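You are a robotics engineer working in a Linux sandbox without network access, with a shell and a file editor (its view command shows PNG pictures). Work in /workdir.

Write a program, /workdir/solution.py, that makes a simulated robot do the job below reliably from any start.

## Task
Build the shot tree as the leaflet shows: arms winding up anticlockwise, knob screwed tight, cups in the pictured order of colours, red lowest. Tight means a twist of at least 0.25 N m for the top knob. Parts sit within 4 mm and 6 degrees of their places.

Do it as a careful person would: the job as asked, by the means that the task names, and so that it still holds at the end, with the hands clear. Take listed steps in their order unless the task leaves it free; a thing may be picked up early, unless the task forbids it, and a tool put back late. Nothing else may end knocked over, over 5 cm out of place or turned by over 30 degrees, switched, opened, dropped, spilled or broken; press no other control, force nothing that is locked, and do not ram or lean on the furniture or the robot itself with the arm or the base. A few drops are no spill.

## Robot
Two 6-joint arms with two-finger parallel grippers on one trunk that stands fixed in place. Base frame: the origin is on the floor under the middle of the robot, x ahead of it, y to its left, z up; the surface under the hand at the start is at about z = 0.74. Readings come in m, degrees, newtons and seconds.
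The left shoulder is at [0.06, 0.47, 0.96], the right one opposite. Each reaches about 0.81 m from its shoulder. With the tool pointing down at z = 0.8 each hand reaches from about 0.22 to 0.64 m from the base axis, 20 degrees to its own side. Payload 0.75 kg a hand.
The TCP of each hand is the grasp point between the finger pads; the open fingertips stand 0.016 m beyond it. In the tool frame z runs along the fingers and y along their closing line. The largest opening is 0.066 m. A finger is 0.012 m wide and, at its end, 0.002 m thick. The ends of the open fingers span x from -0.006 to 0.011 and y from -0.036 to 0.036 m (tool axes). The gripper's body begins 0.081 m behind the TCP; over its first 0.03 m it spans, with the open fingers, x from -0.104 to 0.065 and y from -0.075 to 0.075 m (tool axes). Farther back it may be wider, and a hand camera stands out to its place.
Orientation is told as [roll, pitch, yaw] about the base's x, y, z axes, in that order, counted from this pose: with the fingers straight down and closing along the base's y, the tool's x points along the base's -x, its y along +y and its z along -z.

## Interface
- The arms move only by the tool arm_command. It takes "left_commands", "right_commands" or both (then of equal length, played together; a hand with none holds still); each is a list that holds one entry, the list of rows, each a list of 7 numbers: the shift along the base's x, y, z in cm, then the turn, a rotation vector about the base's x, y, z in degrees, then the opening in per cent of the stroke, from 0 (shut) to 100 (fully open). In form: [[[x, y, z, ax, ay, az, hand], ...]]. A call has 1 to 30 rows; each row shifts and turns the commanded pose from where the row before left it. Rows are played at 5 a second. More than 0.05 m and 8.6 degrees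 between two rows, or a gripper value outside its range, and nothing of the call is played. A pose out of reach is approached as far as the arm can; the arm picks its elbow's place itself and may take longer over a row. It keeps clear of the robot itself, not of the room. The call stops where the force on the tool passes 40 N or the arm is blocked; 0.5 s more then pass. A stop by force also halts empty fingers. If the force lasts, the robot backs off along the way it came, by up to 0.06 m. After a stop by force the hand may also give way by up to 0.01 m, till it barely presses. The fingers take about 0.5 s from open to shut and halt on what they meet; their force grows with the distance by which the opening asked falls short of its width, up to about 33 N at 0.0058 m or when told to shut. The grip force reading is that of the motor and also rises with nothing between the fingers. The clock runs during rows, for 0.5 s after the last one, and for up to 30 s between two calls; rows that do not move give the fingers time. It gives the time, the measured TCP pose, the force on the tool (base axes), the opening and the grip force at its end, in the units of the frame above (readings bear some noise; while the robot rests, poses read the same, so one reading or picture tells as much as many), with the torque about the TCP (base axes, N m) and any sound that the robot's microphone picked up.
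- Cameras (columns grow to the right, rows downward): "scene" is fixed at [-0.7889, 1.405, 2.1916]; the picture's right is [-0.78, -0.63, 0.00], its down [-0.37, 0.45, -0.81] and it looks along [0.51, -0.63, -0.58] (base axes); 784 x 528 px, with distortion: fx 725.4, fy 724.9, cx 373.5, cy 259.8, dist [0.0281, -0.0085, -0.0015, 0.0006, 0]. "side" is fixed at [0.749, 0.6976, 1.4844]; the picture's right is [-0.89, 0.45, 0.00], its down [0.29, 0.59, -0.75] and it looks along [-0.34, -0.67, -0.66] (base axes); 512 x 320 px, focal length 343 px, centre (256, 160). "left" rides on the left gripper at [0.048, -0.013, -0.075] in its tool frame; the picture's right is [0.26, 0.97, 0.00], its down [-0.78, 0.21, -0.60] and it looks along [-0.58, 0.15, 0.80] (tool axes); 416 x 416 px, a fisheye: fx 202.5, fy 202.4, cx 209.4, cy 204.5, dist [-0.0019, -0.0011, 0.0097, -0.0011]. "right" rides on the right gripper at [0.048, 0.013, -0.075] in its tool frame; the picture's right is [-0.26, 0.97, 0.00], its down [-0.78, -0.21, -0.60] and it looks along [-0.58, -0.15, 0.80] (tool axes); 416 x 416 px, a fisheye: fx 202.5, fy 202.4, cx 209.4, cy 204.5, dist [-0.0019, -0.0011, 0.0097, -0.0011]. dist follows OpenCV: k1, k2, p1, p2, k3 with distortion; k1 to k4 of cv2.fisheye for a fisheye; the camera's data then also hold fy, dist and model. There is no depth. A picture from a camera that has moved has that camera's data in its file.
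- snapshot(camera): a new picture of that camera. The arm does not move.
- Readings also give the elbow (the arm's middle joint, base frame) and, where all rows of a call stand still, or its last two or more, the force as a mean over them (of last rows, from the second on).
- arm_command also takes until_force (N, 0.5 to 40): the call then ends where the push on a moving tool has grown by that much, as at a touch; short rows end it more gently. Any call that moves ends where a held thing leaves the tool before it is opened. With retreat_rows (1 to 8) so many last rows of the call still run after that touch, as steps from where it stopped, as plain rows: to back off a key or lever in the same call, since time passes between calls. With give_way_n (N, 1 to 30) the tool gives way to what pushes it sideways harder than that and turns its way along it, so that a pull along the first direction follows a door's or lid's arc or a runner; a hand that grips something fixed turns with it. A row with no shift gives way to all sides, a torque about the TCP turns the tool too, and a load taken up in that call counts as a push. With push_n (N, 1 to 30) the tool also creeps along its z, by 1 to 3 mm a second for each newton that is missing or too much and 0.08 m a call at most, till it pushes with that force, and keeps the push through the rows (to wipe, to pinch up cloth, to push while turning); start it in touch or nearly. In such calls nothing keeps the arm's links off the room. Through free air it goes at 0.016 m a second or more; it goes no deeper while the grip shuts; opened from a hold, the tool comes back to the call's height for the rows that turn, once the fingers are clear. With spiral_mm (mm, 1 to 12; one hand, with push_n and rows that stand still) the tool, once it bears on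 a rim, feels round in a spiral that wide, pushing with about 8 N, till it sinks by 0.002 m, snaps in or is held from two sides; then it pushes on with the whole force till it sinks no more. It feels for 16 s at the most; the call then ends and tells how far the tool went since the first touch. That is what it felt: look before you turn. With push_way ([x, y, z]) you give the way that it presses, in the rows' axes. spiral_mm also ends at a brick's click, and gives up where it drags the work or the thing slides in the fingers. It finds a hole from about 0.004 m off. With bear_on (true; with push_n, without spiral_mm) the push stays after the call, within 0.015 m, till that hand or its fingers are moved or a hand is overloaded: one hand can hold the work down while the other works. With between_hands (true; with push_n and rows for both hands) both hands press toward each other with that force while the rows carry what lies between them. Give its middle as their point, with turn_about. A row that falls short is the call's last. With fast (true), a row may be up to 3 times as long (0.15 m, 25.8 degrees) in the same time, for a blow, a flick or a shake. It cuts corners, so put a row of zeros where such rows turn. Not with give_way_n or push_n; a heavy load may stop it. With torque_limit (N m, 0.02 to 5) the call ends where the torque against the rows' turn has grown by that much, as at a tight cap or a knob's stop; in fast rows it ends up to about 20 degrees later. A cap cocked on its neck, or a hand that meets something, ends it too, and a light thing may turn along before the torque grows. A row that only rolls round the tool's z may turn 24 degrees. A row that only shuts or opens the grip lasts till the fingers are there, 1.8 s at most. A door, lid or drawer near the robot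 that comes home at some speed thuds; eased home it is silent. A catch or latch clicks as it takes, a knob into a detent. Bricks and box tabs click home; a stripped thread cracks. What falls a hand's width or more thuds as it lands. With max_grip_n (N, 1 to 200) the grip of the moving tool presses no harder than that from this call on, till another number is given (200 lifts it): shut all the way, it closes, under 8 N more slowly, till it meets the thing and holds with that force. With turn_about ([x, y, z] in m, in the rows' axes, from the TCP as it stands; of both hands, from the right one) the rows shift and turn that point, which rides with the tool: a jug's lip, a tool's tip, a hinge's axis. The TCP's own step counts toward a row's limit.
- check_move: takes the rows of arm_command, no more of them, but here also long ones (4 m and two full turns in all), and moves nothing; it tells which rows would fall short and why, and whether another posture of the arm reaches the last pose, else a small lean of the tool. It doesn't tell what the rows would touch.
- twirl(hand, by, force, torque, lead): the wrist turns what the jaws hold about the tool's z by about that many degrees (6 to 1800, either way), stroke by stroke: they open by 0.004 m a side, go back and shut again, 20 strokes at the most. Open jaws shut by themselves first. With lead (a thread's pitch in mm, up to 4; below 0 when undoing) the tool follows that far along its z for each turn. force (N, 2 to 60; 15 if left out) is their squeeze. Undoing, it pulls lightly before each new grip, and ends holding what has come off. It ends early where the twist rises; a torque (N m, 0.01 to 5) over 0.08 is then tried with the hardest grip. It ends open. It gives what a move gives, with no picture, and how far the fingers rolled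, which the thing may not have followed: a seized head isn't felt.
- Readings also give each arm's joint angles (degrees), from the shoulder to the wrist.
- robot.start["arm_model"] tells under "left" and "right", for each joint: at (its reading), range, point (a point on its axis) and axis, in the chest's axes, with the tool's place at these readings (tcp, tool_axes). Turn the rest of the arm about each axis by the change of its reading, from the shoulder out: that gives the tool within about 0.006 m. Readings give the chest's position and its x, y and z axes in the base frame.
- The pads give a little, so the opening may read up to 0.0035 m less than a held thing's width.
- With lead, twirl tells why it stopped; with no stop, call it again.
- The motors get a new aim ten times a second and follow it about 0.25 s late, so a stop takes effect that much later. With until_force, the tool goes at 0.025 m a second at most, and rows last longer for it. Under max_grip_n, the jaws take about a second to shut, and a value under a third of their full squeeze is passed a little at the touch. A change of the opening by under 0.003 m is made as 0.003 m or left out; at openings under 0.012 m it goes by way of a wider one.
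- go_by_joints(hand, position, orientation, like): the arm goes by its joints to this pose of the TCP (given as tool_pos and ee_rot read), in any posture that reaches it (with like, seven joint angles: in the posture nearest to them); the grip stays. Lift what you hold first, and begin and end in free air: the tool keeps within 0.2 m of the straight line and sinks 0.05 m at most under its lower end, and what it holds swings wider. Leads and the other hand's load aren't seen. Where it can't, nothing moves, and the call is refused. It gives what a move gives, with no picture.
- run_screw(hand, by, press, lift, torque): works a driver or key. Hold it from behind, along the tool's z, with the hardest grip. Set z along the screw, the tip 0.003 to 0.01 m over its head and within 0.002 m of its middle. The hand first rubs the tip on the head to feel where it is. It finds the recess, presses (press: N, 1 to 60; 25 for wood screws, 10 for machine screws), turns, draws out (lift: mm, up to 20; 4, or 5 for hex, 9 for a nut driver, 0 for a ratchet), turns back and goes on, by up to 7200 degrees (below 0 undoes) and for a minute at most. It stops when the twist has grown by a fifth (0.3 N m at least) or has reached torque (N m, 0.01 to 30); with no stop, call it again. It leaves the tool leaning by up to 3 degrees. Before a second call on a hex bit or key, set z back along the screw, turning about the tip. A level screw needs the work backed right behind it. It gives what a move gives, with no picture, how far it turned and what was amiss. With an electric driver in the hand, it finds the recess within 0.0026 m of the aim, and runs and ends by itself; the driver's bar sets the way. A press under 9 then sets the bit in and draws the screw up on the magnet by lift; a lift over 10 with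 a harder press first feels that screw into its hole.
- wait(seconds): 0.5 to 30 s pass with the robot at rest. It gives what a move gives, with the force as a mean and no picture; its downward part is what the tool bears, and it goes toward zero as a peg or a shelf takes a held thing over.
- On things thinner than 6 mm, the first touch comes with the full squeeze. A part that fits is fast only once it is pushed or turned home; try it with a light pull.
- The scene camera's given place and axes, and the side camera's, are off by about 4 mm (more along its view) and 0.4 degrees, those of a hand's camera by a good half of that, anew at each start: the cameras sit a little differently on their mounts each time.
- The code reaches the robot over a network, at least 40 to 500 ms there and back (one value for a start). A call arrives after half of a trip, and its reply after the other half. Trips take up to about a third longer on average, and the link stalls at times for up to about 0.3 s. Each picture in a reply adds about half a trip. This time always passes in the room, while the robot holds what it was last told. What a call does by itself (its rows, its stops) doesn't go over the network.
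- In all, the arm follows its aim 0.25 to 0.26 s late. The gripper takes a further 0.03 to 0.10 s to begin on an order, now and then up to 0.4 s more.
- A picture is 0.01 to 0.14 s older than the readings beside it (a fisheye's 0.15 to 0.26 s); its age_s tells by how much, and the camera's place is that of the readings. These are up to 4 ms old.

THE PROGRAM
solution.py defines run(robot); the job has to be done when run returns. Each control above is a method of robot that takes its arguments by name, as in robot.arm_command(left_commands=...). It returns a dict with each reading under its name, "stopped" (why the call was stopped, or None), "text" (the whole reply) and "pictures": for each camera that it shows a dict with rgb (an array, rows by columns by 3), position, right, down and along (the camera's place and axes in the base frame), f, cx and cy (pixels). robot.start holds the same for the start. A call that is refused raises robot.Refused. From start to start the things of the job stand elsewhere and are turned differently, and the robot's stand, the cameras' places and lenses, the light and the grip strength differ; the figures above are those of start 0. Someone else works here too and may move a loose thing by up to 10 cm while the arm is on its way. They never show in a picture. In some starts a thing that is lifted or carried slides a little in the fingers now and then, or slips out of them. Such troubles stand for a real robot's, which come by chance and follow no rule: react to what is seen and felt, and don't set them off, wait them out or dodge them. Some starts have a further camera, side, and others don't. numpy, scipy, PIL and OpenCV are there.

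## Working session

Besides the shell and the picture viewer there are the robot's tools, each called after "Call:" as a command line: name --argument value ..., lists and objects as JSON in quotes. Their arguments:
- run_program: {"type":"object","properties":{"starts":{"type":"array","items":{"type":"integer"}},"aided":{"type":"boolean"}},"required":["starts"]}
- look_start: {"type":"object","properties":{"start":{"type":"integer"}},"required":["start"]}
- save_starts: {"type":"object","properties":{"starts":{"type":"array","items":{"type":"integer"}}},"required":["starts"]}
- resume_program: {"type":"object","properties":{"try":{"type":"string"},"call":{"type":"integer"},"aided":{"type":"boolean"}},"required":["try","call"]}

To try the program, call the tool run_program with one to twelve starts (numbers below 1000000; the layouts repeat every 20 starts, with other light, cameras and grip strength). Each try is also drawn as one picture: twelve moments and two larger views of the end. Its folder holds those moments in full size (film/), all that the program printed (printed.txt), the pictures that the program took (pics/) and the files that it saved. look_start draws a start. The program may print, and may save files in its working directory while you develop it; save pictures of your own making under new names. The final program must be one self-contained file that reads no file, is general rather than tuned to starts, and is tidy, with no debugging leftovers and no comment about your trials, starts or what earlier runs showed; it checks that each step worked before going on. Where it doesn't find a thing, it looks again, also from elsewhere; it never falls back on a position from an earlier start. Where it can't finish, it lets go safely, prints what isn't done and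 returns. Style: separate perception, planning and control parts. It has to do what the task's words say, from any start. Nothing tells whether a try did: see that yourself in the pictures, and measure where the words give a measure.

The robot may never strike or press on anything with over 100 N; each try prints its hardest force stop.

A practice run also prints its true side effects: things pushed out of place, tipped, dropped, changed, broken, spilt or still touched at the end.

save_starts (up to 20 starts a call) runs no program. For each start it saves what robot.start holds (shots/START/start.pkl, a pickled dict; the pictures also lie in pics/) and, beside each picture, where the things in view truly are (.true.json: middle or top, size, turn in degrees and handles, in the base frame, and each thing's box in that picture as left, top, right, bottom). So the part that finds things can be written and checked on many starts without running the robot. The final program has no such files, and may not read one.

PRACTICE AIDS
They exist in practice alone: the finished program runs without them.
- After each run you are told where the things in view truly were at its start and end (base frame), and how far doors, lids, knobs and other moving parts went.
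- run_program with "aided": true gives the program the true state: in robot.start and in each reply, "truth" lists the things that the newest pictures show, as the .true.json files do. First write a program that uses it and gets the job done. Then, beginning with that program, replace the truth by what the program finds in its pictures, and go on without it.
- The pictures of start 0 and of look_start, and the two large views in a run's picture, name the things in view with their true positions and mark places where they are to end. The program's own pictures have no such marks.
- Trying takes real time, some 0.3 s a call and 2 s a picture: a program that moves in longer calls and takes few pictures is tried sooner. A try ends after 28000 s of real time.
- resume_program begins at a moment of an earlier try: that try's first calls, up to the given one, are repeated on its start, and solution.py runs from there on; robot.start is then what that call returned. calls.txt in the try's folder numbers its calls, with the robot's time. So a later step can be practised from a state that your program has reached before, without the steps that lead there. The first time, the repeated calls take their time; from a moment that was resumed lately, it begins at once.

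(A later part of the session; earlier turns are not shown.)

```bash
cd /workdir && cat src/e_handling.py src/d_control.py
```

```text
# ======================================================================================================
# Handling: looking, picking and placing, each checked by sight
# ======================================================================================================

SQUEEZE = {"arm": 200, "cup": 9, "knob": 200}  # N; 200 is the hardest grip
JUST_GRASPED = spread((1.2, 0.8, 1.2), (1.5, 2.5, 2))  # in the tool's frame


class Hands:
    """Both robot arms with their cameras, working on the map."""

    def __init__(self, robot):
        self.robot = robot
        self.limbs = {side: Limb(robot, side) for side in SIDES}
        self.world = Map({side: invert(tool_reading(side, robot.start)) @ camera_reading(robot.start["pictures"][side])
                          for side in SIDES})
        self.planner = Planner(self.world)
        self.active = "right"  # the other arm is parked

    def held(self, side):
        return next((body for body in self.world.bodies if body.holder == side), None)

    def load(self, side):
        """Balls in the tool's frame that cover the part in a hand, or None."""
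        body = self.held(side)
        return body and np.c_[moved(body.local, balls_of(body.shape)[:, :3]), balls_of(body.shape)[:, 3]]

    def picture(self, side):
        limb, picture = self.limbs[side], self.robot.snapshot(camera=side)["pictures"][side]
        return View(side, picture, self.world.mounts[side], limb.q, limb.width)

    def look(self, side):
        """Corrects the map by a new picture; loose parts that are gone from their places count as lost."""
        view = self.picture(side)
        for body in self.world.observe(view):
            body.lost = body in self.world.loose() or body.shape is CUP and body.holder not in SIDES
        trace("look", view)
        return view

    def arrived(self, side):
        """Notes the end of a move, and makes sure that it was not stopped and that the hand has not lost its part."""
        limb, body = self.limbs[side], self.held(side)
        self.world.move(side, limb.q)
        if body:
            self.world.loosen(body, spread(0.15, 0.25))
            if limb.width < 0.02:
                body.holder, body.local, body.lost = None, flat_pose(*self.world.pose(body)[:2, 3]), True
                raise Trouble(f"the {body.name} slipped out of the {side} hand")
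        if limb.stopped:
            raise Trouble(f"the {side} arm was stopped: {limb.stopped}")

    def travel(self, side, q, opening=None):
        """Goes to a posture by a free way, once the other arm is parked."""
        if side != self.active:
            self.travel(self.active, mirrored(self.active, PARK))
            self.active = side
        limb, room = self.limbs[side], self.planner.room(side, [self.held(side)])
        limb.travel(room.route(limb.q, q, max(limb.width, opening or 0), self.load(side)), opening)
        self.arrived(side)
        trace("travel", side, limb.q - q)

    def trace_path(self, side, tools, **options):
        """Follows tool poses, one a row."""
        limb = self.limbs[side]
        path = self.world.readings(side, tools)
        if np.abs(np.diff(np.vstack([limb.q, path]), axis=0)).max() > 40 * DEG:
            raise Trouble(f"the {side} wrist cannot follow")
        limb.follow(path, **options)
        self.arrived(side)
        trace("path", side, tools[-1])

    def glide(self, side, T, pace=0.012, turn_pace=4 * DEG, **options):
        """Takes the tool straight to a pose."""
        start = self.world.tool(side)
        distance, angle = apart(start, T)
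        self.trace_path(side, between(start, T, eased(int(max(distance / pace, angle / turn_pace)) + 1)), **options)

    def tool_for(self, body, T):
        return T @ invert(body.local)

    def align(self, side, aim, tolerance, tries=4):
        """Looks and corrects until the tool is at aim(). tolerance: level distance, height and angle."""
        for left in range(tries, -1, -1):
            self.look(side)
            now, wanted = self.world.tool(side), aim()
            off = moved(now, PINCH[None])[0] - moved(wanted, PINCH[None])[0]
            error = np.array([np.hypot(*off[:2]), abs(off[2]), apart(now, wanted)[1]])
            trace("align", error)
            if (error < tolerance).all() or not left:
                return (error / tolerance).max()
            self.glide(side, wanted)

    def rise(self, side, height=LIFT):
        self.glide(side, raised(self.world.tool(side), height))

    def rise_if_free(self, side, height=LIFT):
        """Rises by a height, or less if the hand or its part would come up against something."""
        tools = raised(self.world.tool(side), np.linspace(0, height, 12))
        room = self.planner.room(side, [self.held(side)])
        gaps = room.gaps(self.world.readings(side, tools), self.limbs[side].width, self.load(side))[0]
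        closing_in = gaps[1:] < min(gaps[0] - 0.004, CLOSE_MARGIN)
        self.glide(side, tools[np.argmax(np.r_[closing_in, True])])

    def reach(self, body, side, grasp, lift=LIFT, place=None):
        """Brings the open fingers round a part, or round the pose place() that the part is near to."""
        world = self.world
        trace("step", "reach", body.name, side, grasp)

        def aim():
            return (place() if place else world.pose(body)) @ grasp["tool"]

        planned = aim()
        self.travel(side, world.readings(side, raised(planned, lift)), opening_for(grasp["width"]))
        self.look(side)
        body.lost |= body.holder is None and not body.seen
        shift = apart(planned, aim())[0]
        if body.lost or shift > 0.015:
            raise Trouble(f"the {body.name} is not where it was")
        if shift > 0.003 and np.isinf(self.planner.room(side, [body]).rate(aim()[None], self.limbs[side].width, lift)[0]):
            raise Trouble(f"no room to take the {body.name}")
        self.glide(side, aim())
        if self.align(side, aim, (0.0015, 0.002, 3 * DEG), 3) > 2.5 or body.lost:
            raise Trouble(f"cannot get the fingers round the {body.name}")

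    def pick(self, body, side, grasp):
        world, limb = self.world, self.limbs[side]
        self.reach(body, side, grasp)
        limb.grip(0, SQUEEZE[body.shape.name])
        trace("grip", limb.width, grasp["width"])
        if abs(limb.width + 0.001 - grasp["width"]) > 0.005:
            world.loosen(body, world.shove(body))
            raise Trouble(f"missed the {body.name}")
        local = invert(world.tool(side)) @ world.pose(body)
        local[1, 3] -= moved(local @ grasp["tool"], PINCH[None])[0, 1]
        to_part = adjoint(invert(pose(p=-PINCH) @ local))
        world.put(body, local, to_part @ JUST_GRASPED @ to_part.T, side)
        self.rise_if_free(side)

    def carry(self, body, side, T):
        """Takes a held part to a pose in free air, and sees how it lies in the hand before and after."""
        self.look(side)
        q = self.world.readings(side, self.tool_for(body, T))
        if not ((q > JOINT_MIN - 3 * DEG) & (q < JOINT_MAX + 3 * DEG)).all():
            raise Trouble(f"the {body.name} has slid too far in the fingers")
        self.travel(side, q)
        self.look(side)
        if not body.seen:
            raise Trouble(f"cannot make out the {body.name} in the hand")

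    def set_down(self, body, side, tool):
        """Lowers a held part onto something. A cup then slides up in the fingers, which shows in their opening."""
        width = self.limbs[side].width
        self.glide(side, tool, pace=0.003, touching=True)
        if body.shape is CUP:
            slid = (width - self.limbs[side].width) / 2 * CUP_HEIGHT / (CUP_RIM - CUP_FOOT)
            body.local = body.local @ flat_pose(0, 0, 0, slid)
            self.world.loosen(body, spread(1 + 0.2 * abs(slid) / MM, 1.5))

    def let_go(self, body, side, local, doubt, holder=None):
        limb = self.limbs[side]
        limb.grip(opening_for(limb.width))
        self.world.move(side, limb.q)
        self.world.put(body, local, doubt, holder)

    def put_down(self, body, side, T):
        """Sets a held part on the table."""
        trace("step", "put down", body.name, side, T[:3, 3])
        self.carry(body, side, raised(T, LIFT))
        self.glide(side, self.tool_for(body, raised(T, 0.004)))
        self.look(side)
        self.set_down(body, side, self.tool_for(body, raised(T, -0.001)))
        at = self.world.pose(body)
        if tilt_of(T) < 0.1:
            self.let_go(body, side, flat_pose(*at[:2, 3], yaw_of(at)), ON_TABLE)
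        else:
            self.let_go(body, side, at, spread(4, 6))
        self.rise(side)
        self.look(side)
        body.lost |= not body.seen

    def shift(self, body, leg):
        self.pick(body, leg.side, leg.grasp)
        self.put_down(body, leg.side, leg.pose)
        self.find_lost()

    def bring(self, body, grasps, goal):
        """Gets a part into a hand that can take it to a goal, by way of the table if need be. Gives that move."""
        for stops in range(3):
            move = self.planner.direct(body, grasps, goal)
            if move.cost > EASY * (1 + stops):
                leg = self.planner.relay(body, grasps, goal)
                trace("step", "relay", move.cost, leg.cost)
                if leg.cost + 2 < move.cost:
                    self.shift(body, leg)
                    continue
            if move.side:
                self.pick(body, move.side, move.grasp)
                return move
            break
        raise Trouble(f"no way to take the {body.name} to its place")

    def view_from_above(self, point, distance, steepness, count):
        """Yields views of a point from different directions, with the arm at work if it can."""
        taken = []
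        for side in sorted(SIDES, key=lambda s: s != self.active):
            for q, azimuth in zip(*self.planner.viewpoints(side, point, distance, steepness)):
                if len(taken) < count and all(abs(wrap(azimuth - other)) > 50 * DEG for other in taken):
                    taken.append(azimuth)
                    self.travel(side, q, STROKE)
                    yield self.look(side)

    def look_around(self, point):
        """Yields views, first of the table near a point and then of all of it."""
        yield from self.view_from_above(point, 0.3, 65 * DEG, 3)
        for side in sorted(SIDES, key=lambda s: s != self.active):
            for q in SURVEY:
                self.travel(side, mirrored(side, q), STROKE)
                yield self.look(side)

    def find_lost(self):
        """Searches until no part counts as lost."""
        for body in self.world.bodies:
            if body.lost:
                trace("step", "search", body.name)
                views = []
                for view in self.look_around(self.world.pose(body)[:3, 3]):
                    views.append(view)
                    if len(views) > 1 and find_again(self.world, views[-3:], body):
                        self.planner.extent.include(body)
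                        break
                else:
                    raise Trouble(f"cannot find the {body.name}")

    def free_hands(self):
        """After trouble: puts down what a hand still holds and lifts the hand clear."""
        side = self.active
        limb, body = self.limbs[side], self.held(side)
        if body is None and limb.opening == 0:
            limb.grip(opening_for(max(limb.width, 0.035)))
        self.world.move(side, limb.q)
        if self.planner.room(side).clearance(limb.q[None], limb.width)[0] < 0.015:
            self.rise_if_free(side, 0.04)
        if body:
            self.look(side)
            T = self.planner.way_down(body, side, np.array((invert(body.local), limb.width, 0), Grasp))
            if T is None:
                raise Trouble(f"nowhere to put the {body.name} down")
            self.put_down(body, side, T)

    def withdraw(self):
        """Leaves both hands empty and parked, as far as that can be done."""
        limb = self.limbs[self.active]
        for _ in range(3):
            try:
                self.free_hands()
                return self.travel(self.active, mirrored(self.active, PARK))
            except (Trouble, self.robot.Refused) as trouble:
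                print("While withdrawing:", trouble)
        limb.grip(opening_for(limb.width))


# ======================================================================================================
# Control
# ======================================================================================================

JOINT_SAG = np.array([0, 2.3, 1.3, 7, 7, 0]) * DEG  # per metre of gravity lever
JOINT_FRICTION = np.array([0.16, 0.5, 0.4, 0.16, 0.27, 0.25]) * DEG
LOADED_FRICTION = np.array([0, 1.15, 0, 0, 0, 0]) * DEG  # per metre of gravity lever
ROW_SHIFT, ROW_TURN, ROWS_PER_CALL = 0.049, 8.5 * DEG, 30


def tool_reading(side, reply):
    R = Rotation.from_euler("xyz", reply[side + "_ee_rot"], degrees=True).as_matrix() @ FINGERS_DOWN
    return pose(R, np.array(reply[side + "_tool_pos"]) - TABLE_HEIGHT * UP)


class Limb:
    """One robot arm. It follows paths of joint readings and makes up for the joints' sag and friction."""

    def __init__(self, robot, side):
        self.robot, self.side = robot, side
        self.take(robot.start)
        self.command = self.q - self.sag(self.q)
        self.opening = STROKE

    def take(self, reply):
        self.q = inverse(self.side, tool_reading(self.side, reply))
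        self.width = reply[self.side + "_grip_width"]
        trace("force", self, np.array(reply[self.side + "_ft_force"]))
        self.torque = np.array(reply[self.side + "_ft_torque"])
        self.stopped = reply.get("stopped")

    def twist(self):
        """Torque about an upright axis, as the last joint feels it, which the arm's friction spoils least."""
        axis = forward(self.side, self.q)[2][:3, 2]
        return self.torque @ axis / axis[2]

    def sag(self, q):
        return JOINT_SAG * gravity_levers(self.side, q)

    def play(self, commands, openings=None, **options):
        """Sends one row for each joint command, or several where the step is too long for one."""
        openings = np.broadcast_to(self.opening if openings is None else openings, len(commands))
        poses = forward(self.side, np.vstack([self.command, commands]))[2]
        rows = []
        for before, after, opening in zip(poses, poses[1:], openings):
            shift = after[:3, 3] - before[:3, 3]
            turn = Rotation.from_matrix(after[:3, :3] @ before[:3, :3].T).as_rotvec()
            n = int(max(np.linalg.norm(shift) / ROW_SHIFT, np.linalg.norm(turn) / ROW_TURN)) + 1
            rows += [np.r_[shift * 100 / n, turn / DEG / n, 100 * min(opening / STROKE, 1)].tolist()] * n
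        self.command, self.opening = commands[-1], float(openings[-1])
        for first in range(0, len(rows), ROWS_PER_CALL):
            call = {self.side + "_commands": [rows[first:first + ROWS_PER_CALL]]}
            self.take(self.robot.arm_command(**call, **options))
            if self.stopped:
                self.command = self.q
                break

    def follow(self, path, openings=None, touching=False, **options):
        """Goes through joint readings, one a row, and comes to rest at the last."""
        levers = gravity_levers(self.side, path)
        friction = JOINT_FRICTION + LOADED_FRICTION * np.abs(levers)
        plain = path - JOINT_SAG * levers
        commands, last, way = [], self.q, np.zeros(6)
        for q, command, lag in zip(path, plain, friction):
            moving = np.abs(q - last) > 0.04 * DEG
            way, last = np.where(moving, np.sign(q - last), way), np.where(moving, q, last)
            commands.append(command + way * lag)
        if openings is not None:
            openings = np.pad(np.broadcast_to(openings, len(path)), (0, 2), mode="edge")
        self.play(np.array(commands + [commands[-1], plain[-1]]), openings, **options)
        if not touching and not self.stopped:
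            self.command = self.command + 0.5 * (self.q - path[-1])

    def travel(self, waypoints, opening=None):
        """Goes straight in joint space from one waypoint to the next, easing in and out of each."""
        path, start = [], self.q
        for end in waypoints:
            tools = forward(self.side, np.linspace(start, end, 9))[2]
            length = np.linalg.norm(np.diff(tools[:, :3, 3], axis=0), axis=1).sum()
            rows = int(max(length / 0.03, np.abs(end - start).max() / (6 * DEG))) + 2
            path.append(start + np.outer(eased(rows), end - start))
            start = end
        self.follow(np.vstack(path), opening)

    def grip(self, opening, squeeze=None):
        options = {} if squeeze is None else {"max_grip_n": squeeze}
        self.play(np.array([self.command] * 2), opening, **options)
```

```bash
cd /workdir && cat src/b_perception.py
```

```text
# ======================================================================================================
# Perception: pictures
# ======================================================================================================

# Middle and half width of each colour's hues, in degrees.
HUES = {"red": (359, 10), "orange": (19, 10), "gold": (44, 17), "yellow": (53, 10), "green": (118, 25),
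        "teal": (178, 18), "blue": (226, 16), "purple": (268, 18), "pink": (332, 14)}
WORK_AREA = np.array([(0.2, -0.62), (0.86, 0.62)])


def camera_reading(picture):
    u, _, v = np.linalg.svd(np.array([picture["right"], picture["down"], picture["along"]], float).T)
    return pose(u @ v, np.array(picture["position"]) - TABLE_HEIGHT * UP)


def ramp(value, start, end):
    return np.clip((value - start) / (end - start), 0, 1)


def sample(image, pixels):
    """Values of an image at pixels[..., 2]; zero outside it."""
    flat = np.asarray(pixels, np.float32).reshape(len(pixels), -1, 2)
    values = cv2.remap(image, flat, None, cv2.INTER_LINEAR, borderValue=0)
    return values.reshape(pixels.shape[:-1] + image.shape[2:])


def on_level(origin, directions, height):
    """Where rays meet a level plane; rays that miss it end far away."""
    return origin + directions * ((height - origin[2]) / np.minimum(directions[..., 2:], -0.01))


def in_work_area(points, margin=0.0):
    return ((points[..., :2] > WORK_AREA[0] - margin) & (points[..., :2] < WORK_AREA[1] + margin)).all(-1)


class View:
    """A picture of a hand's fisheye camera, with the joint readings and the opening that go with it."""

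    def __init__(self, side, picture, mount, q, opening):
        self.side, self.q = side, q
        self.focal = np.array([picture["f"], picture["fy"]])
        self.middle = np.array([picture["cx"], picture["cy"]])
        self.bend = np.r_[picture["dist"][::-1], 1]
        self.read = self.camera = forward(side, q)[2] @ mount  # the map corrects the camera's pose
        self.size = picture["rgb"].shape[:2]
        self.clear = self.unhidden(invert(mount), opening)
        light = (picture["rgb"] / np.float32(255)) ** 2.2
        self.light = light / self.table_colour(light)
        self.tone = self.light ** (1 / 2.2)
        self.hsv = cv2.cvtColor(cv2.GaussianBlur(self.tone, (0, 0), 0.6), cv2.COLOR_RGB2HSV)
        dx, dy = (cv2.Sobel(self.tone, cv2.CV_32F, *order, scale=1 / 8) for order in ((1, 0), (0, 1)))
        self.slopes = np.dstack([(dx * dx).mean(2), 2 * (dx * dy).mean(2), (dy * dy).mean(2)])
        self.likenesses = {}

    def distorted(self, angle):
        return angle * np.polyval(self.bend, angle ** 2)

    def project(self, points):
        """Pixels of points given in the camera's frame."""
        off_axis = np.hypot(points[..., 0], points[..., 1]) + 1e-12
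        scale = self.distorted(np.arctan2(off_axis, points[..., 2])) / off_axis
        return self.middle + self.focal * points[..., :2] * scale[..., None]

    def rays(self, pixels):
        flat = (pixels - self.middle) / self.focal
        off_axis = np.linalg.norm(flat, axis=-1, keepdims=True) + 1e-12
        angles = np.linspace(0, 1.55, 200)
        angle = np.interp(off_axis, self.distorted(angles), angles)
        return np.concatenate([flat * np.sin(angle) / off_axis, np.cos(angle)], -1)

    def unhidden(self, from_tool, opening):
        """Mask of the pixels inside the lens's circle that the hand itself does not cover."""
        mask = np.zeros(self.size, np.uint8)
        cv2.circle(mask, tuple(int(c) for c in self.middle), int(1.13 * self.focal[0]), 1, -1)
        mask[int(self.middle[1] + 0.88 * self.focal[1]):] = 0
        for piece, sign in itertools.product(FINGER_OUTLINE, (1, -1)):
            piece = (piece + (0, opening / 2, 0)) * (1, sign, 1)
            self.paint(mask, moved(from_tool, np.linspace(piece[:, None], piece[None], 7).reshape(-1, 3)), 0)
        return cv2.erode(mask, np.ones((7, 7), np.uint8), borderValue=0).astype(np.float32)

    def paint(self, mask, points, value):
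        cv2.fillConvexPoly(mask, cv2.convexHull(self.project(points).round().astype(np.int32)), value)

    def table_colour(self, light):
        rows, columns = np.nonzero(self.clear[::4, ::4])
        spots = on_level(self.read[:3, 3], self.rays(4.0 * np.c_[columns, rows]) @ self.read[:3, :3].T, 0)
        colours = light[::4, ::4][rows, columns]
        on_table = in_work_area(spots, -0.08)
        colours = colours[on_table] if on_table.sum() > 200 else colours
        low, high = np.percentile(colours.min(1), (50, 90))
        return np.median(colours[(colours.min(1) >= low) & (colours.min(1) <= high)], 0) + np.float32(1e-3)

    def likeness(self, colour):
        """For each pixel, from 0 to 1, how much it looks like a part of that colour."""
        if colour not in self.likenesses:
            hue, saturation, value = np.moveaxis(self.hsv, 2, 0)
            if colour == "dark":
                like = ramp(value, 0.62, 0.42) * ramp(saturation * value, 0.2, 0.12)
            else:
                middle, width = HUES[colour]
                like = ramp(np.abs(wrap(hue - middle, 360)), width + 3, width - 3)
                like = like * ramp(saturation, 0.15, 0.35) * ramp(value, 0.08, 0.16)
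                if colour == "gold":
                    like = np.maximum(like, ramp(value, 1.15, 1.25))
            self.likenesses[colour] = like.astype(np.float32)
        return self.likenesses[colour]


# ======================================================================================================
# Perception: fitting a part's edges to a picture
# ======================================================================================================

# points and normals in the part's frame; outer tells the outline from creases.
Edges = namedtuple("Edges", "points normals outer")
# information and evidence: normal equations of the twist; quality: share of the outline that was found.
Fit = namedtuple("Fit", "twist information evidence quality surprise")


def along_edges(starts, ends, eye, step):
    """Points a given angle apart on a chain of straight edges, with normals square to the line of sight."""
    lengths = np.linalg.norm(unit(starts - eye) - unit(ends - eye), axis=1) + 1e-9
    reached = np.r_[0, np.cumsum(lengths)]
    places = np.arange(step / 2, reached[-1], step)
    k = np.searchsorted(reached, places) - 1
    near, far = np.linalg.norm(starts[k] - eye, axis=1), np.linalg.norm(ends[k] - eye, axis=1)
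    share = (places - reached[k]) / lengths[k]
    points = starts[k] + (ends - starts)[k] * (share * near / (share * near + (1 - share) * far))[:, None]
    return points, unit(np.cross((ends - starts)[k], points - eye))


def edges_of(shape, eye, step):
    """The edges of a part that show from an eye in its frame."""
    def rim(piece):
        rays = unit(piece - eye)
        axis = unit(rays.mean(0))
        right = unit(np.cross(axis, (0.3, 0.5, 0.8)))
        flat = rays @ np.c_[right, np.cross(axis, right)] / np.maximum(rays @ axis, 1e-3)[:, None]
        corners = piece[cv2.convexHull((1000 * flat).astype(np.float32), returnPoints=False)[:, 0]]
        return corners, np.roll(corners, -1, 0)

    def depth(points, loop):
        return -(unit(points - eye) @ unit(np.cross(loop[1] - loop[0], loop[0] - eye)).T).max(1)

    found = []
    loops = [(layer, rim(piece)) for layer, pieces in enumerate(shape.layers) for piece in pieces]
    for layer, loop in loops:
        points, normals = along_edges(*loop, eye, step)
        keep = np.ones(len(points), bool)
        for other_layer, other in loops:
            if other is not loop and other_layer >= layer:
                keep &= depth(points, other) < -step / 2
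        found.append((points[keep], normals[keep], np.ones(keep.sum(), bool)))
    mouths = [rim(mouth) for mouth in shape.hole]
    for loop, other in zip(mouths, mouths[::-1]):
        points, normals = along_edges(*loop, eye, step)
        keep = depth(points, other) > step / 2
        found.append((points[keep], -normals[keep], np.ones(keep.sum(), bool)))
    facing = (unit(eye - shape.creases[:, :1]) * shape.creases[:, 2:]).sum(2).min(1) > 0.09
    if facing.any() and np.linalg.norm(shape.creases[:, 0] - eye, axis=1).min() < 0.2:
        points, normals = along_edges(shape.creases[facing, 0], shape.creases[facing, 1], eye, step)
        found.append((points, normals, np.zeros(len(points), bool)))
    return Edges(*map(np.concatenate, zip(*found)))


def project_edges(view, T, edges):
    """Pixels and normals of edges for a pose T in the camera's frame, and the pixels' change with its twist."""
    points = moved(T, edges.points)
    pixels = view.project(points)
    by_shift = np.stack([view.project(points + 1e-5 * axis) - pixels for axis in T[:3, :3].T], 2) / 1e-5
    normals = unit((by_shift @ edges.normals[:, :, None])[..., 0])
    return pixels, normals, np.concatenate([by_shift, np.cross(edges.points[:, None], by_shift)], 2)


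def search_pose(view, T, edges, likeness, doubt):
    """The twist, within a covariance, that lays the edges best on the picture, by ever closer sampling."""
    some = slice(None, None, len(edges.points) // 120 + 1)
    edges = Edges(*(field[some] for field in edges))
    pixels, normals, change = project_edges(view, T, edges)
    across = (normals[:, :, None] * change).sum(1)
    products = np.c_[normals[:, 0] ** 2, normals.prod(1), normals[:, 1] ** 2]
    random = np.random.default_rng(0)
    stiffness = np.linalg.inv(doubt)
    middle, scatter = np.zeros(6), doubt
    for _ in range(6):
        blur = np.sqrt(((across @ scatter) * across).sum(1).mean())
        if blur < 0.7:
            break
        twists = middle + random.standard_normal((300, 6)) @ np.linalg.cholesky(scatter).T
        twists[0] = middle
        tried = pixels + np.moveaxis(change @ twists.T, 2, 0)
        reach = np.clip(0.6 * blur, 1.5, 5) * normals
        step = sample(likeness, tried - reach) - sample(likeness, tried + reach)
        slope = np.sqrt(np.maximum((sample(view.slopes, tried) * products).sum(2), 0))
        score = (step * edges.outer + np.minimum(slope / 0.07, 1)).mean(1)
        score -= 0.008 * ((twists @ stiffness) * twists).sum(1)
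        best = twists[np.argsort(-score)[:20]]
        middle, scatter = best[:10].mean(0), np.cov(best.T) + 0.03 * scatter
    return middle


def find_edges(view, pixels, normals, outer, likeness, reach):
    """Offsets along the normals to the likeliest edge in the picture, and how plain each one is (0 to 1)."""
    offsets = np.arange(-reach - 1.5, reach + 1.6, 0.5)
    lines = pixels[:, None] + normals[:, None] * offsets[:, None]
    aside = 0.8 * (normals[:, ::-1] * (1, -1))[:, None]
    light = (sample(view.light, lines + aside) + sample(view.light, lines - aside)) / 2
    slope = np.linalg.norm(light[:, 1:-3] + light[:, :-4] - light[:, 3:-1] - light[:, 4:], axis=2)
    before, peak, after = slope[:, :-2], slope[:, 1:-1], slope[:, 2:]
    tone, like = light ** (1 / 2.2), sample(likeness, lines)
    plain = ramp(np.linalg.norm(tone[:, :-6] - tone[:, 6:], axis=2), 0.04, 0.25) * (peak >= before) * (peak > after)
    expected = 1 + 0.6 * outer[:, None] * (like[:, :-6] - like[:, 6:])
    k = np.argmax(plain * expected * np.exp(-0.5 * (offsets[3:-3] / reach) ** 2), 1)
    before, peak, after, plain = (a[np.arange(len(k)), k] for a in (before, peak, after, plain))
    return offsets[3:-3][k] + 0.25 * (before - after) / np.minimum(before - 2 * peak + after, -1e-6), plain


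def fit_pose(view, T, edges, likeness, doubt):
    """Fits the twist of a part whose pose T in the camera's frame is known up to a covariance."""
    twist = np.r_[search_pose(view, T, edges, likeness, doubt), 0]  # the last entry widens the outline
    stiffness = np.diag(np.r_[np.zeros(6), 1 / 0.3 ** 2])
    stiffness[:6, :6] = np.linalg.inv(doubt)
    for reach in (3.0, 2.0, 1.5):
        pixels, normals, change = project_edges(view, T @ from_twist(twist[:6]), edges)
        offsets, plain = find_edges(view, pixels, normals, edges.outer, likeness, reach)
        A = np.c_[(normals[:, :, None] * change).sum(1), edges.outer]
        target = offsets + A[:, :6] @ twist[:6]
        for _ in range(4):
            miss = target - A @ twist
            weighted = A.T * plain / (1 + (3 * miss / reach) ** 2) ** 2 / 0.45 ** 2
            twist = np.linalg.solve(weighted @ A + stiffness, weighted @ target)
    H, b = weighted @ A, weighted @ target
    widening = H[:6, 6] / (H[6, 6] + stiffness[6, 6])
    quality = np.mean(((np.abs(miss) < 1) & (plain > 0.3))[edges.outer])
    return Fit(twist[:6], H[:6, :6] - np.outer(widening, H[6, :6]), b[:6] - widening * b[6], quality,
               twist @ stiffness @ twist)


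# ======================================================================================================
# Perception: the map
# ======================================================================================================

# What sets a robot arm's true pose apart from its readings: joint offsets, joint flex per lever, the twist of
# its stand, a slack that changes with the posture and the twist of its camera.
OFFSETS, FLEX, STAND, SLACK, MOUNT = range(5)
CALIBRATION_DOUBT = [np.eye(6) * (3 * DEG) ** 2, np.diag((np.array([0.01, 2, 2, 7, 7, 0.01]) * DEG) ** 2),
                     spread(6, 0.1), spread(1.0, 0.25), spread(2.5, 0.25)]
MOST_BODIES = 18


class Body:
    """A part on the map. Its pose is kept in the frame of its holder: None, a side's hand or the tree."""

    def __init__(self, shape, colour, number):
        self.shape, self.colour = shape, colour
        self.slot = slice(60 + 6 * number, 66 + 6 * number)
        self.name = f"{colour} {shape.name}" if shape is CUP else shape.name
        self.holder, self.local = None, np.eye(4)
        self.lost = self.seen = self.sliding = False


class Drums:
    """The cylinders that fill some parts, for tests of what they hide and of what touches them."""

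    def __init__(self, placed):
        rows = [np.r_[moved(T, np.array([[x, 0, (bottom + top) / 2]]))[0], T[:3, 2], (top - bottom) / 2, radius, bore]
                for shape, T in placed for x, bottom, top, radius, bore in shape.drums]
        rows = np.reshape(rows, (-1, 9))
        self.middle, self.axis = rows[:, :3], rows[:, 3:6]
        self.half, self.radius, self.bore = rows[:, 6:].T

    def split(self, points):
        offset = points[..., None, :] - self.middle
        along = (offset * self.axis).sum(-1)
        return along, offset - along[..., None] * self.axis

    def hide(self, points, eye, margin):
        (start, off_start), (end, off_end) = self.split(points), self.split(eye)
        rise, run = end - start + 1e-9, off_end - off_start
        first, last = np.sort(np.clip([(-self.half - start) / rise, (self.half - start) / rise], 0, 1), 0)
        nearest = np.clip(-(off_start * run).sum(-1) / ((run * run).sum(-1) + 1e-12), first, last)
        entering, passing, leaving = (np.linalg.norm(off_start + t[..., None] * run, axis=-1)
< truncated lines 284-391 >
...l_change(body.holder) if body.holder in SIDES else self.body_change(body.holder)
        J[:, body.slot] += adjoint(self.pose(body))
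        return J

    def correct(self, J, fit, noise):
        """Takes in a fit of the twist J @ state, which is itself off by a covariance noise."""
        spill = self.doubt @ J.T
        gain = spill @ np.linalg.inv(np.eye(6) + fit.information @ (J @ spill + noise))
        step = gain @ fit.evidence
        self.doubt -= gain @ fit.information @ spill.T
        self.doubt = (self.doubt + self.doubt.T) / 2
        for side in SIDES:
            self.calibration[side] += step[self.slot(side, 0).start:][:30].reshape(5, 6)
        for body in self.bodies:
            body.local = body.local @ from_twist(step[body.slot])

    def visible_edges(self, view, body):
        """The edges of a part that a view should show, and their share of its outline."""
        camera, T = view.camera, self.pose(body)
        eye = (invert(T) @ camera)[:3, 3]
        distance = np.linalg.norm(eye - body.shape.centre)
        edges = edges_of(body.shape, eye, 3 / view.focal[0])
        points = moved(T, edges.points)
        shown = sample(view.clear, view.project(moved(invert(camera), points))) > 0.99
        shown[shown] = ~self.drums([body]).hide(points[shown], camera[:3, 3], 0.005 * distance)
        return Edges(*(field[shown] for field in edges)), shown[edges.outer].mean()

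    def measure(self, view, body, edges, extra=0.0):
        """Fits a part whose pose is in doubt by an extra covariance; gives the arguments for correct."""
        camera, T = view.camera, self.pose(body)
        J = self.body_change(body) - self.tool_change(view.side)
        J[:, self.slot(view.side, MOUNT)] -= adjoint(camera)
        J = adjoint(invert(T)) @ J
        noise = spread(0.1 + 0.7 * np.linalg.norm(T[:3, 3] - camera[:3, 3]), 0.05 if body.shape is TREE else 0.2)
        doubt = J @ self.doubt @ J.T + noise + extra
        if body.shape is not ARM and edges.outer.all():
            noise[5, 5] = 1.0  # a round outline tells nothing of the turn
        return J, fit_pose(view, invert(camera) @ T, edges, view.likeness(body.colour), doubt), noise

    def observe(self, view):
        """Corrects the map by a view. Gives the parts that are plainly not where the map has them."""
        self.move(view.side, view.q)
        view.camera = self.camera(view.side)
        eye = view.camera[:3, 3]
        missing = []
        for body in sorted(self.bodies, key=lambda b: self.observing_order(b, eye)):
            body.seen = False
            if body.lost or body.sliding or np.linalg.norm(self.pose(body)[:3, 3] - eye) > 0.65:
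                continue
            edges, share = self.visible_edges(view, body)
            if edges.outer.sum() < 12 or share < 0.15:
                continue
            J, fit, noise = self.measure(view, body, edges)
            if (fit.quality < 0.6 or fit.surprise > 30) and share > 0.4:
                extra = self.shove(body)
                retry = self.measure(view, body, edges, extra)[1]
                if retry.quality > 0.6 and (retry.quality > fit.quality + 0.15 or fit.surprise > 30):
                    self.loosen(body, extra)
                    fit = retry
            trace("fit", view, body, edges, share, fit)
            if fit.quality > 0.45 and fit.surprise < 40:
                self.correct(J, fit, noise)
                body.seen, view.camera = True, self.camera(view.side)
            elif share > 0.5 and self.filled(view, body) < 0.5:
                missing.append(body)
        return missing

    def observing_order(self, body, eye):
        """Parts whose places are sure come first, as they pin down the camera for the others."""
        unsure = np.sqrt(np.trace(self.doubt[body.slot, body.slot][:3, :3]))
        return 50 * unsure + abs(np.linalg.norm(self.pose(body)[:3, 3] - eye) - 0.25)

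    def shove(self, body):
        """Covariance of how a part may have been pushed or may have slid unnoticed."""
        if body.holder in SIDES:
            return spread(4, 6)
        if body.holder is not None:
            return spread(0, (0, 0, 3)) if body.shape is ARM else spread(2, (3, 3, 0))
        return spread((6, 6, 0.1), (0.1, 0.1, 5)) if tilt_of(body.local) < 0.1 else spread(5, 5)

    def filled(self, view, body):
        """How far the picture has a part's colour where the map has the part."""
        camera, points = view.camera, moved(self.pose(body), balls_of(body.shape)[:, :3])
        pixels = view.project(moved(invert(camera), points))
        shown = (sample(view.clear, pixels) > 0.99) & ~self.drums([body]).hide(points, camera[:3, 3], 0.002)
        return sample(view.likeness(body.colour), pixels)[shown].mean() if shown.any() else 1.0


# ======================================================================================================
# Perception: finding the parts
# ======================================================================================================

GRID_STEP = 0.003
GRID = np.stack(np.meshgrid(*(np.arange(*span, GRID_STEP) for span in WORK_AREA.T), indexing="ij"), 2)
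PLAIN_COLOURS = ["red", "green", "teal", "blue", "purple", "pink"]
ON_TABLE = spread((4, 4, 0.1), (0.1, 0.1, 4))
ASKEW_IN_DISH = IN_DISH @ pose(rot(2, np.arange(8) * FACET)) @ pose(rot(1, 42 * DEG), (-0.008, 0, 0.011))


def cup_blob(view, colour):
    """Pixel and rough place of the patch that looks most like the cup of that colour, or None."""
    _, labels, stats, middles = cv2.connectedComponentsWithStats((view.likeness(colour) > 0.5).astype(np.uint8))
    eye = view.read[:3, 3]
    places = on_level(eye, view.rays(middles) @ view.read[:3, :3].T, CUP.centre[2])
    areas = stats[:, 4] * (np.linalg.norm(places - eye, axis=1) / view.focal[0]) ** 2
    shown = np.bincount(labels.ravel(), view.clear.ravel()) / stats[:, 4]
    good = (areas > 0.001) & (areas < 0.006) & (shown > 0.9) & in_work_area(places, 0.08)
    good &= stats[:, 4] > 0.5 * stats[:, 2] * stats[:, 3]
    k = np.argmax(good * stats[:, 4])
    return (middles[k], places[k]) if good.any() else None


def calibrate_roughly(world, views):
    """Finds the joint offsets that make all views agree on where the plainly coloured cups stand."""
    blobs = [(n, c, *blob) for n, view in enumerate(views) for c, colour in enumerate(PLAIN_COLOURS)
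             if (blob := cup_blob(view, colour))]
    guess = np.array([np.median([place[:2] for _, k, _, place in blobs if k == c] or [(0.5, 0)], 0)
                      for c in range(len(PLAIN_COLOURS))])

    def misses(x, tolerance):
        for side, offsets in zip(SIDES, x[:12].reshape(2, 6)):
            world.calibration[side][OFFSETS] = 3 * DEG * offsets
        to_camera = [invert(world.camera(view.side, view.q)) for view in views]
        cups = np.c_[guess + 0.1 * x[12:].reshape(-1, 2), np.full(len(guess), CUP.centre[2])]
        off = np.array([views[n].project(moved(to_camera[n], cups[[c]]))[0] - pixel for n, c, pixel, _ in blobs])
        return np.r_[x, (off / 3 / np.sqrt(1 + (off ** 2).sum(1, keepdims=True) / tolerance ** 2)).ravel()]

    if len(blobs) < 12:
        raise Trouble("too few cups in sight")
    x = np.zeros(12 + guess.size)
    for tolerance in (60, 20, 8):
        result = least_squares(misses, x, args=(tolerance,), xtol=1e-3, ftol=1e-3)
        x = result.x
    trace("rough", len(blobs), np.percentile(np.abs(3 * misses(x, 1000)[len(x):]), (50, 90, 100)))
    misses(x, 8)
    for view in views:
        view.camera = world.camera(view.side, view.q)
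    slots = np.r_[tuple(world.slot(side, OFFSETS) for side in SIDES)]
    world.doubt[np.ix_(slots, slots)] = 2 * (3 * DEG) ** 2 * np.linalg.inv(result.jac.T @ result.jac)[:12, :12]


def overhead(world, views, colour, height):
    """A map of how much a level shows a colour in the views, leaving out what known parts cover."""
    points = np.dstack([GRID, np.full(GRID.shape[:2], height)])
    total, weight = np.zeros((2,) + GRID.shape[:2], np.float32)
    for view in views:
        camera = view.camera
        free = view.clear.copy()
        for body in world.bodies:
            if not body.lost:
                for piece in itertools.chain(*body.shape.layers):
                    view.paint(free, moved(invert(camera) @ world.pose(body), piece), 0)
        pixels = view.project(moved(invert(camera), points))
        steep = ramp(unit(camera[:3, 3] - points)[..., 2], 0.3, 0.8)
        seen = steep * sample(cv2.erode(free, np.ones((3, 3), np.uint8)), pixels)
        total += seen * sample(view.likeness(colour), pixels)
        weight += seen
    return total / (weight + 0.03 * len(views))


def stencil(shape, T):
    """A filter that answers to the part's outline from above in a pose T."""
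    half = int((np.abs(moved(T, np.vstack(shape.layers[0]))[:, :2]).max() + 0.016) / GRID_STEP)
    inside = np.zeros((2 * half + 1,) * 2, np.uint8)
    for piece, value in [(piece, 1) for piece in shape.layers[0]] + [(mouth, 0) for mouth in shape.hole]:
        cells = 16 * (moved(T, piece)[:, 1::-1] / GRID_STEP + half)
        cv2.fillConvexPoly(inside, cv2.convexHull(cells.astype(np.int32)), value, shift=4)
    gap = cv2.distanceTransform(1 - inside, cv2.DIST_L2, 3)
    around = (gap > 1.5) & (gap < 5)
    return (inside / inside.sum() - around / around.sum()).astype(np.float32)


def likely_poses(world, views, body, rest, count=1, near=None):
    """The best few (score, pose) for a part that lies on the table as it does in the pose rest."""
    shape = body.shape
    centre = moved(rest, shape.centre[None])[0]
    evidence = overhead(world, views, body.colour, centre[2])
    is_round = shape is not ARM and abs(rest[2, 2]) > 0.99
    turned = [flat_pose(0, 0, yaw) @ flat_pose(*-centre[:2]) @ rest for yaw in np.arange(1 if is_round else 60) * 6 * DEG]
    scores = np.array([cv2.filter2D(evidence, -1, stencil(shape, T), borderType=cv2.BORDER_REPLICATE) for T in turned])
    best, which = scores.max(0), scores.argmax(0)
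    if near is not None:
        best -= 0.3 * ramp(np.linalg.norm(GRID - near[:2], axis=2), 0.12, 0.4)
    found = []
    for _ in range(count):
        cell = np.unravel_index(best.argmax(), best.shape)
        found.append((best[cell], flat_pose(*GRID[cell]) @ turned[which[cell]]))
        best[np.linalg.norm(GRID - GRID[cell], axis=2) < 0.045] = -1
    return found


def post_yaw(views, tree):
    """The tree's turn, up to a facet, at which the post's creases lie on the sharpest edges; None if unclear."""
    yaws = np.arange(-22.5, 22.5, 1.0) * DEG
    scores = np.zeros(len(yaws))
    for view in views:
        for k, yaw in enumerate(yaws):
            T = invert(view.camera) @ flat_pose(*tree.local[:2, 3], yaw)
            edges = edges_of(TREE, invert(T)[:3, 3], 1 / view.focal[0])
            if not edges.outer.all():
                pixels, normals, _ = project_edges(view, T, edges)
                products = np.c_[normals[:, 0] ** 2, normals.prod(1), normals[:, 1] ** 2]
                slope = np.sqrt(np.maximum((sample(view.slopes, pixels) * products).sum(1), 0))
                weight = sample(view.clear, pixels) * (edges.points[:, 2] > 0.14)
                scores[k] += (weight * np.minimum(slope, 0.05)).sum() / (weight.sum() + 100)
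    trace("yaw", scores)
    return yaws[scores.argmax()] if scores.max() - np.median(scores) > 0.007 * np.sqrt(len(views)) else None


def find_parts(world, views):
    """Puts the tree, the cups, the arms and the knob on the map; those it does not find count as lost."""
    for shape, colour, count in ([(TREE, "dark", 1)] + [(CUP, colour, 1) for colour in PLAIN_COLOURS]
                                 + [(ARM, "gold", 8), (CUP, "orange", 1), (CUP, "yellow", 1), (KNOB, "dark", 1)]):
        bodies = [world.add(shape, colour) for _ in range(count)]
        for body in bodies:
            body.lost = True
        for body, (score, T) in zip(bodies, likely_poses(world, views, bodies[0], np.eye(4), count)):
            trace("found", body.name, score, T)
            if score > 0.25:
                world.put(body, T, ON_TABLE)


def resting_poses(shape):
    """The ways in which a part can lie on the table, upright first."""
    turns = {"arm": [rot(1, 184 * DEG), rot(0, 90 * DEG) @ rot(2, 3 * DEG), rot(0, -90 * DEG) @ rot(2, -3 * DEG)],
             "cup": [rot(1, 84.4 * DEG), rot(1, np.pi)], "knob": [rot(1, 110 * DEG)], "tree": []}
    corners = np.vstack(shape.layers[0])
    return [pose(R, -(corners @ R[2]).min() * UP) for R in [np.eye(3)] + turns[shape.name]]


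def refit(world, views, body, T, doubt, holder=None):
    """Tries a pose for a part on some views. Gives the mean quality of the fits and the fitted pose."""
    qualities, body.holder, body.local = [], holder, T
    for view in views:
        edges, share = world.visible_edges(view, body)
        if share > 0.25 and edges.outer.sum() >= 12:
            fit = fit_pose(view, invert(view.camera) @ world.pose(body), edges, view.likeness(body.colour), doubt)
            qualities.append(fit.quality * (fit.surprise < 40))
            body.local = body.local @ from_twist(fit.twist)
            doubt = np.linalg.inv(np.linalg.inv(doubt) + fit.information) + spread(1, 1)
    return np.mean(qualities or 0), body.local


def find_again(world, views, body):
    """Looks for a lost part in some views, in any way that it can lie. Tells whether it is found."""
    holder, local, last, tries = body.holder, body.local, world.pose(body), []
    quality, T = refit(world, views, body, local, world.shove(body) + spread(1, 1), holder)
    if quality <= 0.75 and body.shape is CUP and holder is not None:
        fits = [refit(world, views, body, T, spread(3, 7), holder) for T in ASKEW_IN_DISH]
        quality, T = refit(world, views, body, max(fits, key=lambda fit: fit[0])[1], spread(3, 4), holder)
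    trace("in place", quality, T[:3, 3] * 1000, tilt_of(T) / DEG)
    if quality > 0.75:
        world.put(body, T, world.shove(body) + spread(0.3, 0.3), holder)
        return True
    for k, rest in enumerate(resting_poses(body.shape)):
        for score, T in likely_poses(world, views, body, rest, 2, last[:3, 3]):
            if score > 0.2:
                level = adjoint(pose(T[:3, :3].T))
                doubt = level @ spread((7, 7, 1), (1.5, 1.5, 9)) @ level.T
                quality, T = refit(world, views, body, T, doubt)
                tries.append((quality + 0.3 * score + 0.1 * (k == 0), quality, k, T))
    _, quality, k, T = max(tries, key=lambda t: t[0], default=(0, 0, 0, None))
    trace("again", body.name, [(t[:3], t[3][:3, 3]) for t in tries])
    if quality < 0.65:
        body.holder, body.local = holder, local
        return False
    if k == 0 and T[2, 3] < 0.003 and tilt_of(T) < 3 * DEG:
        world.put(body, flat_pose(*T[:2, 3], yaw_of(T)), ON_TABLE)
    else:
        world.put(body, T, spread(3, 4))
    return True
```

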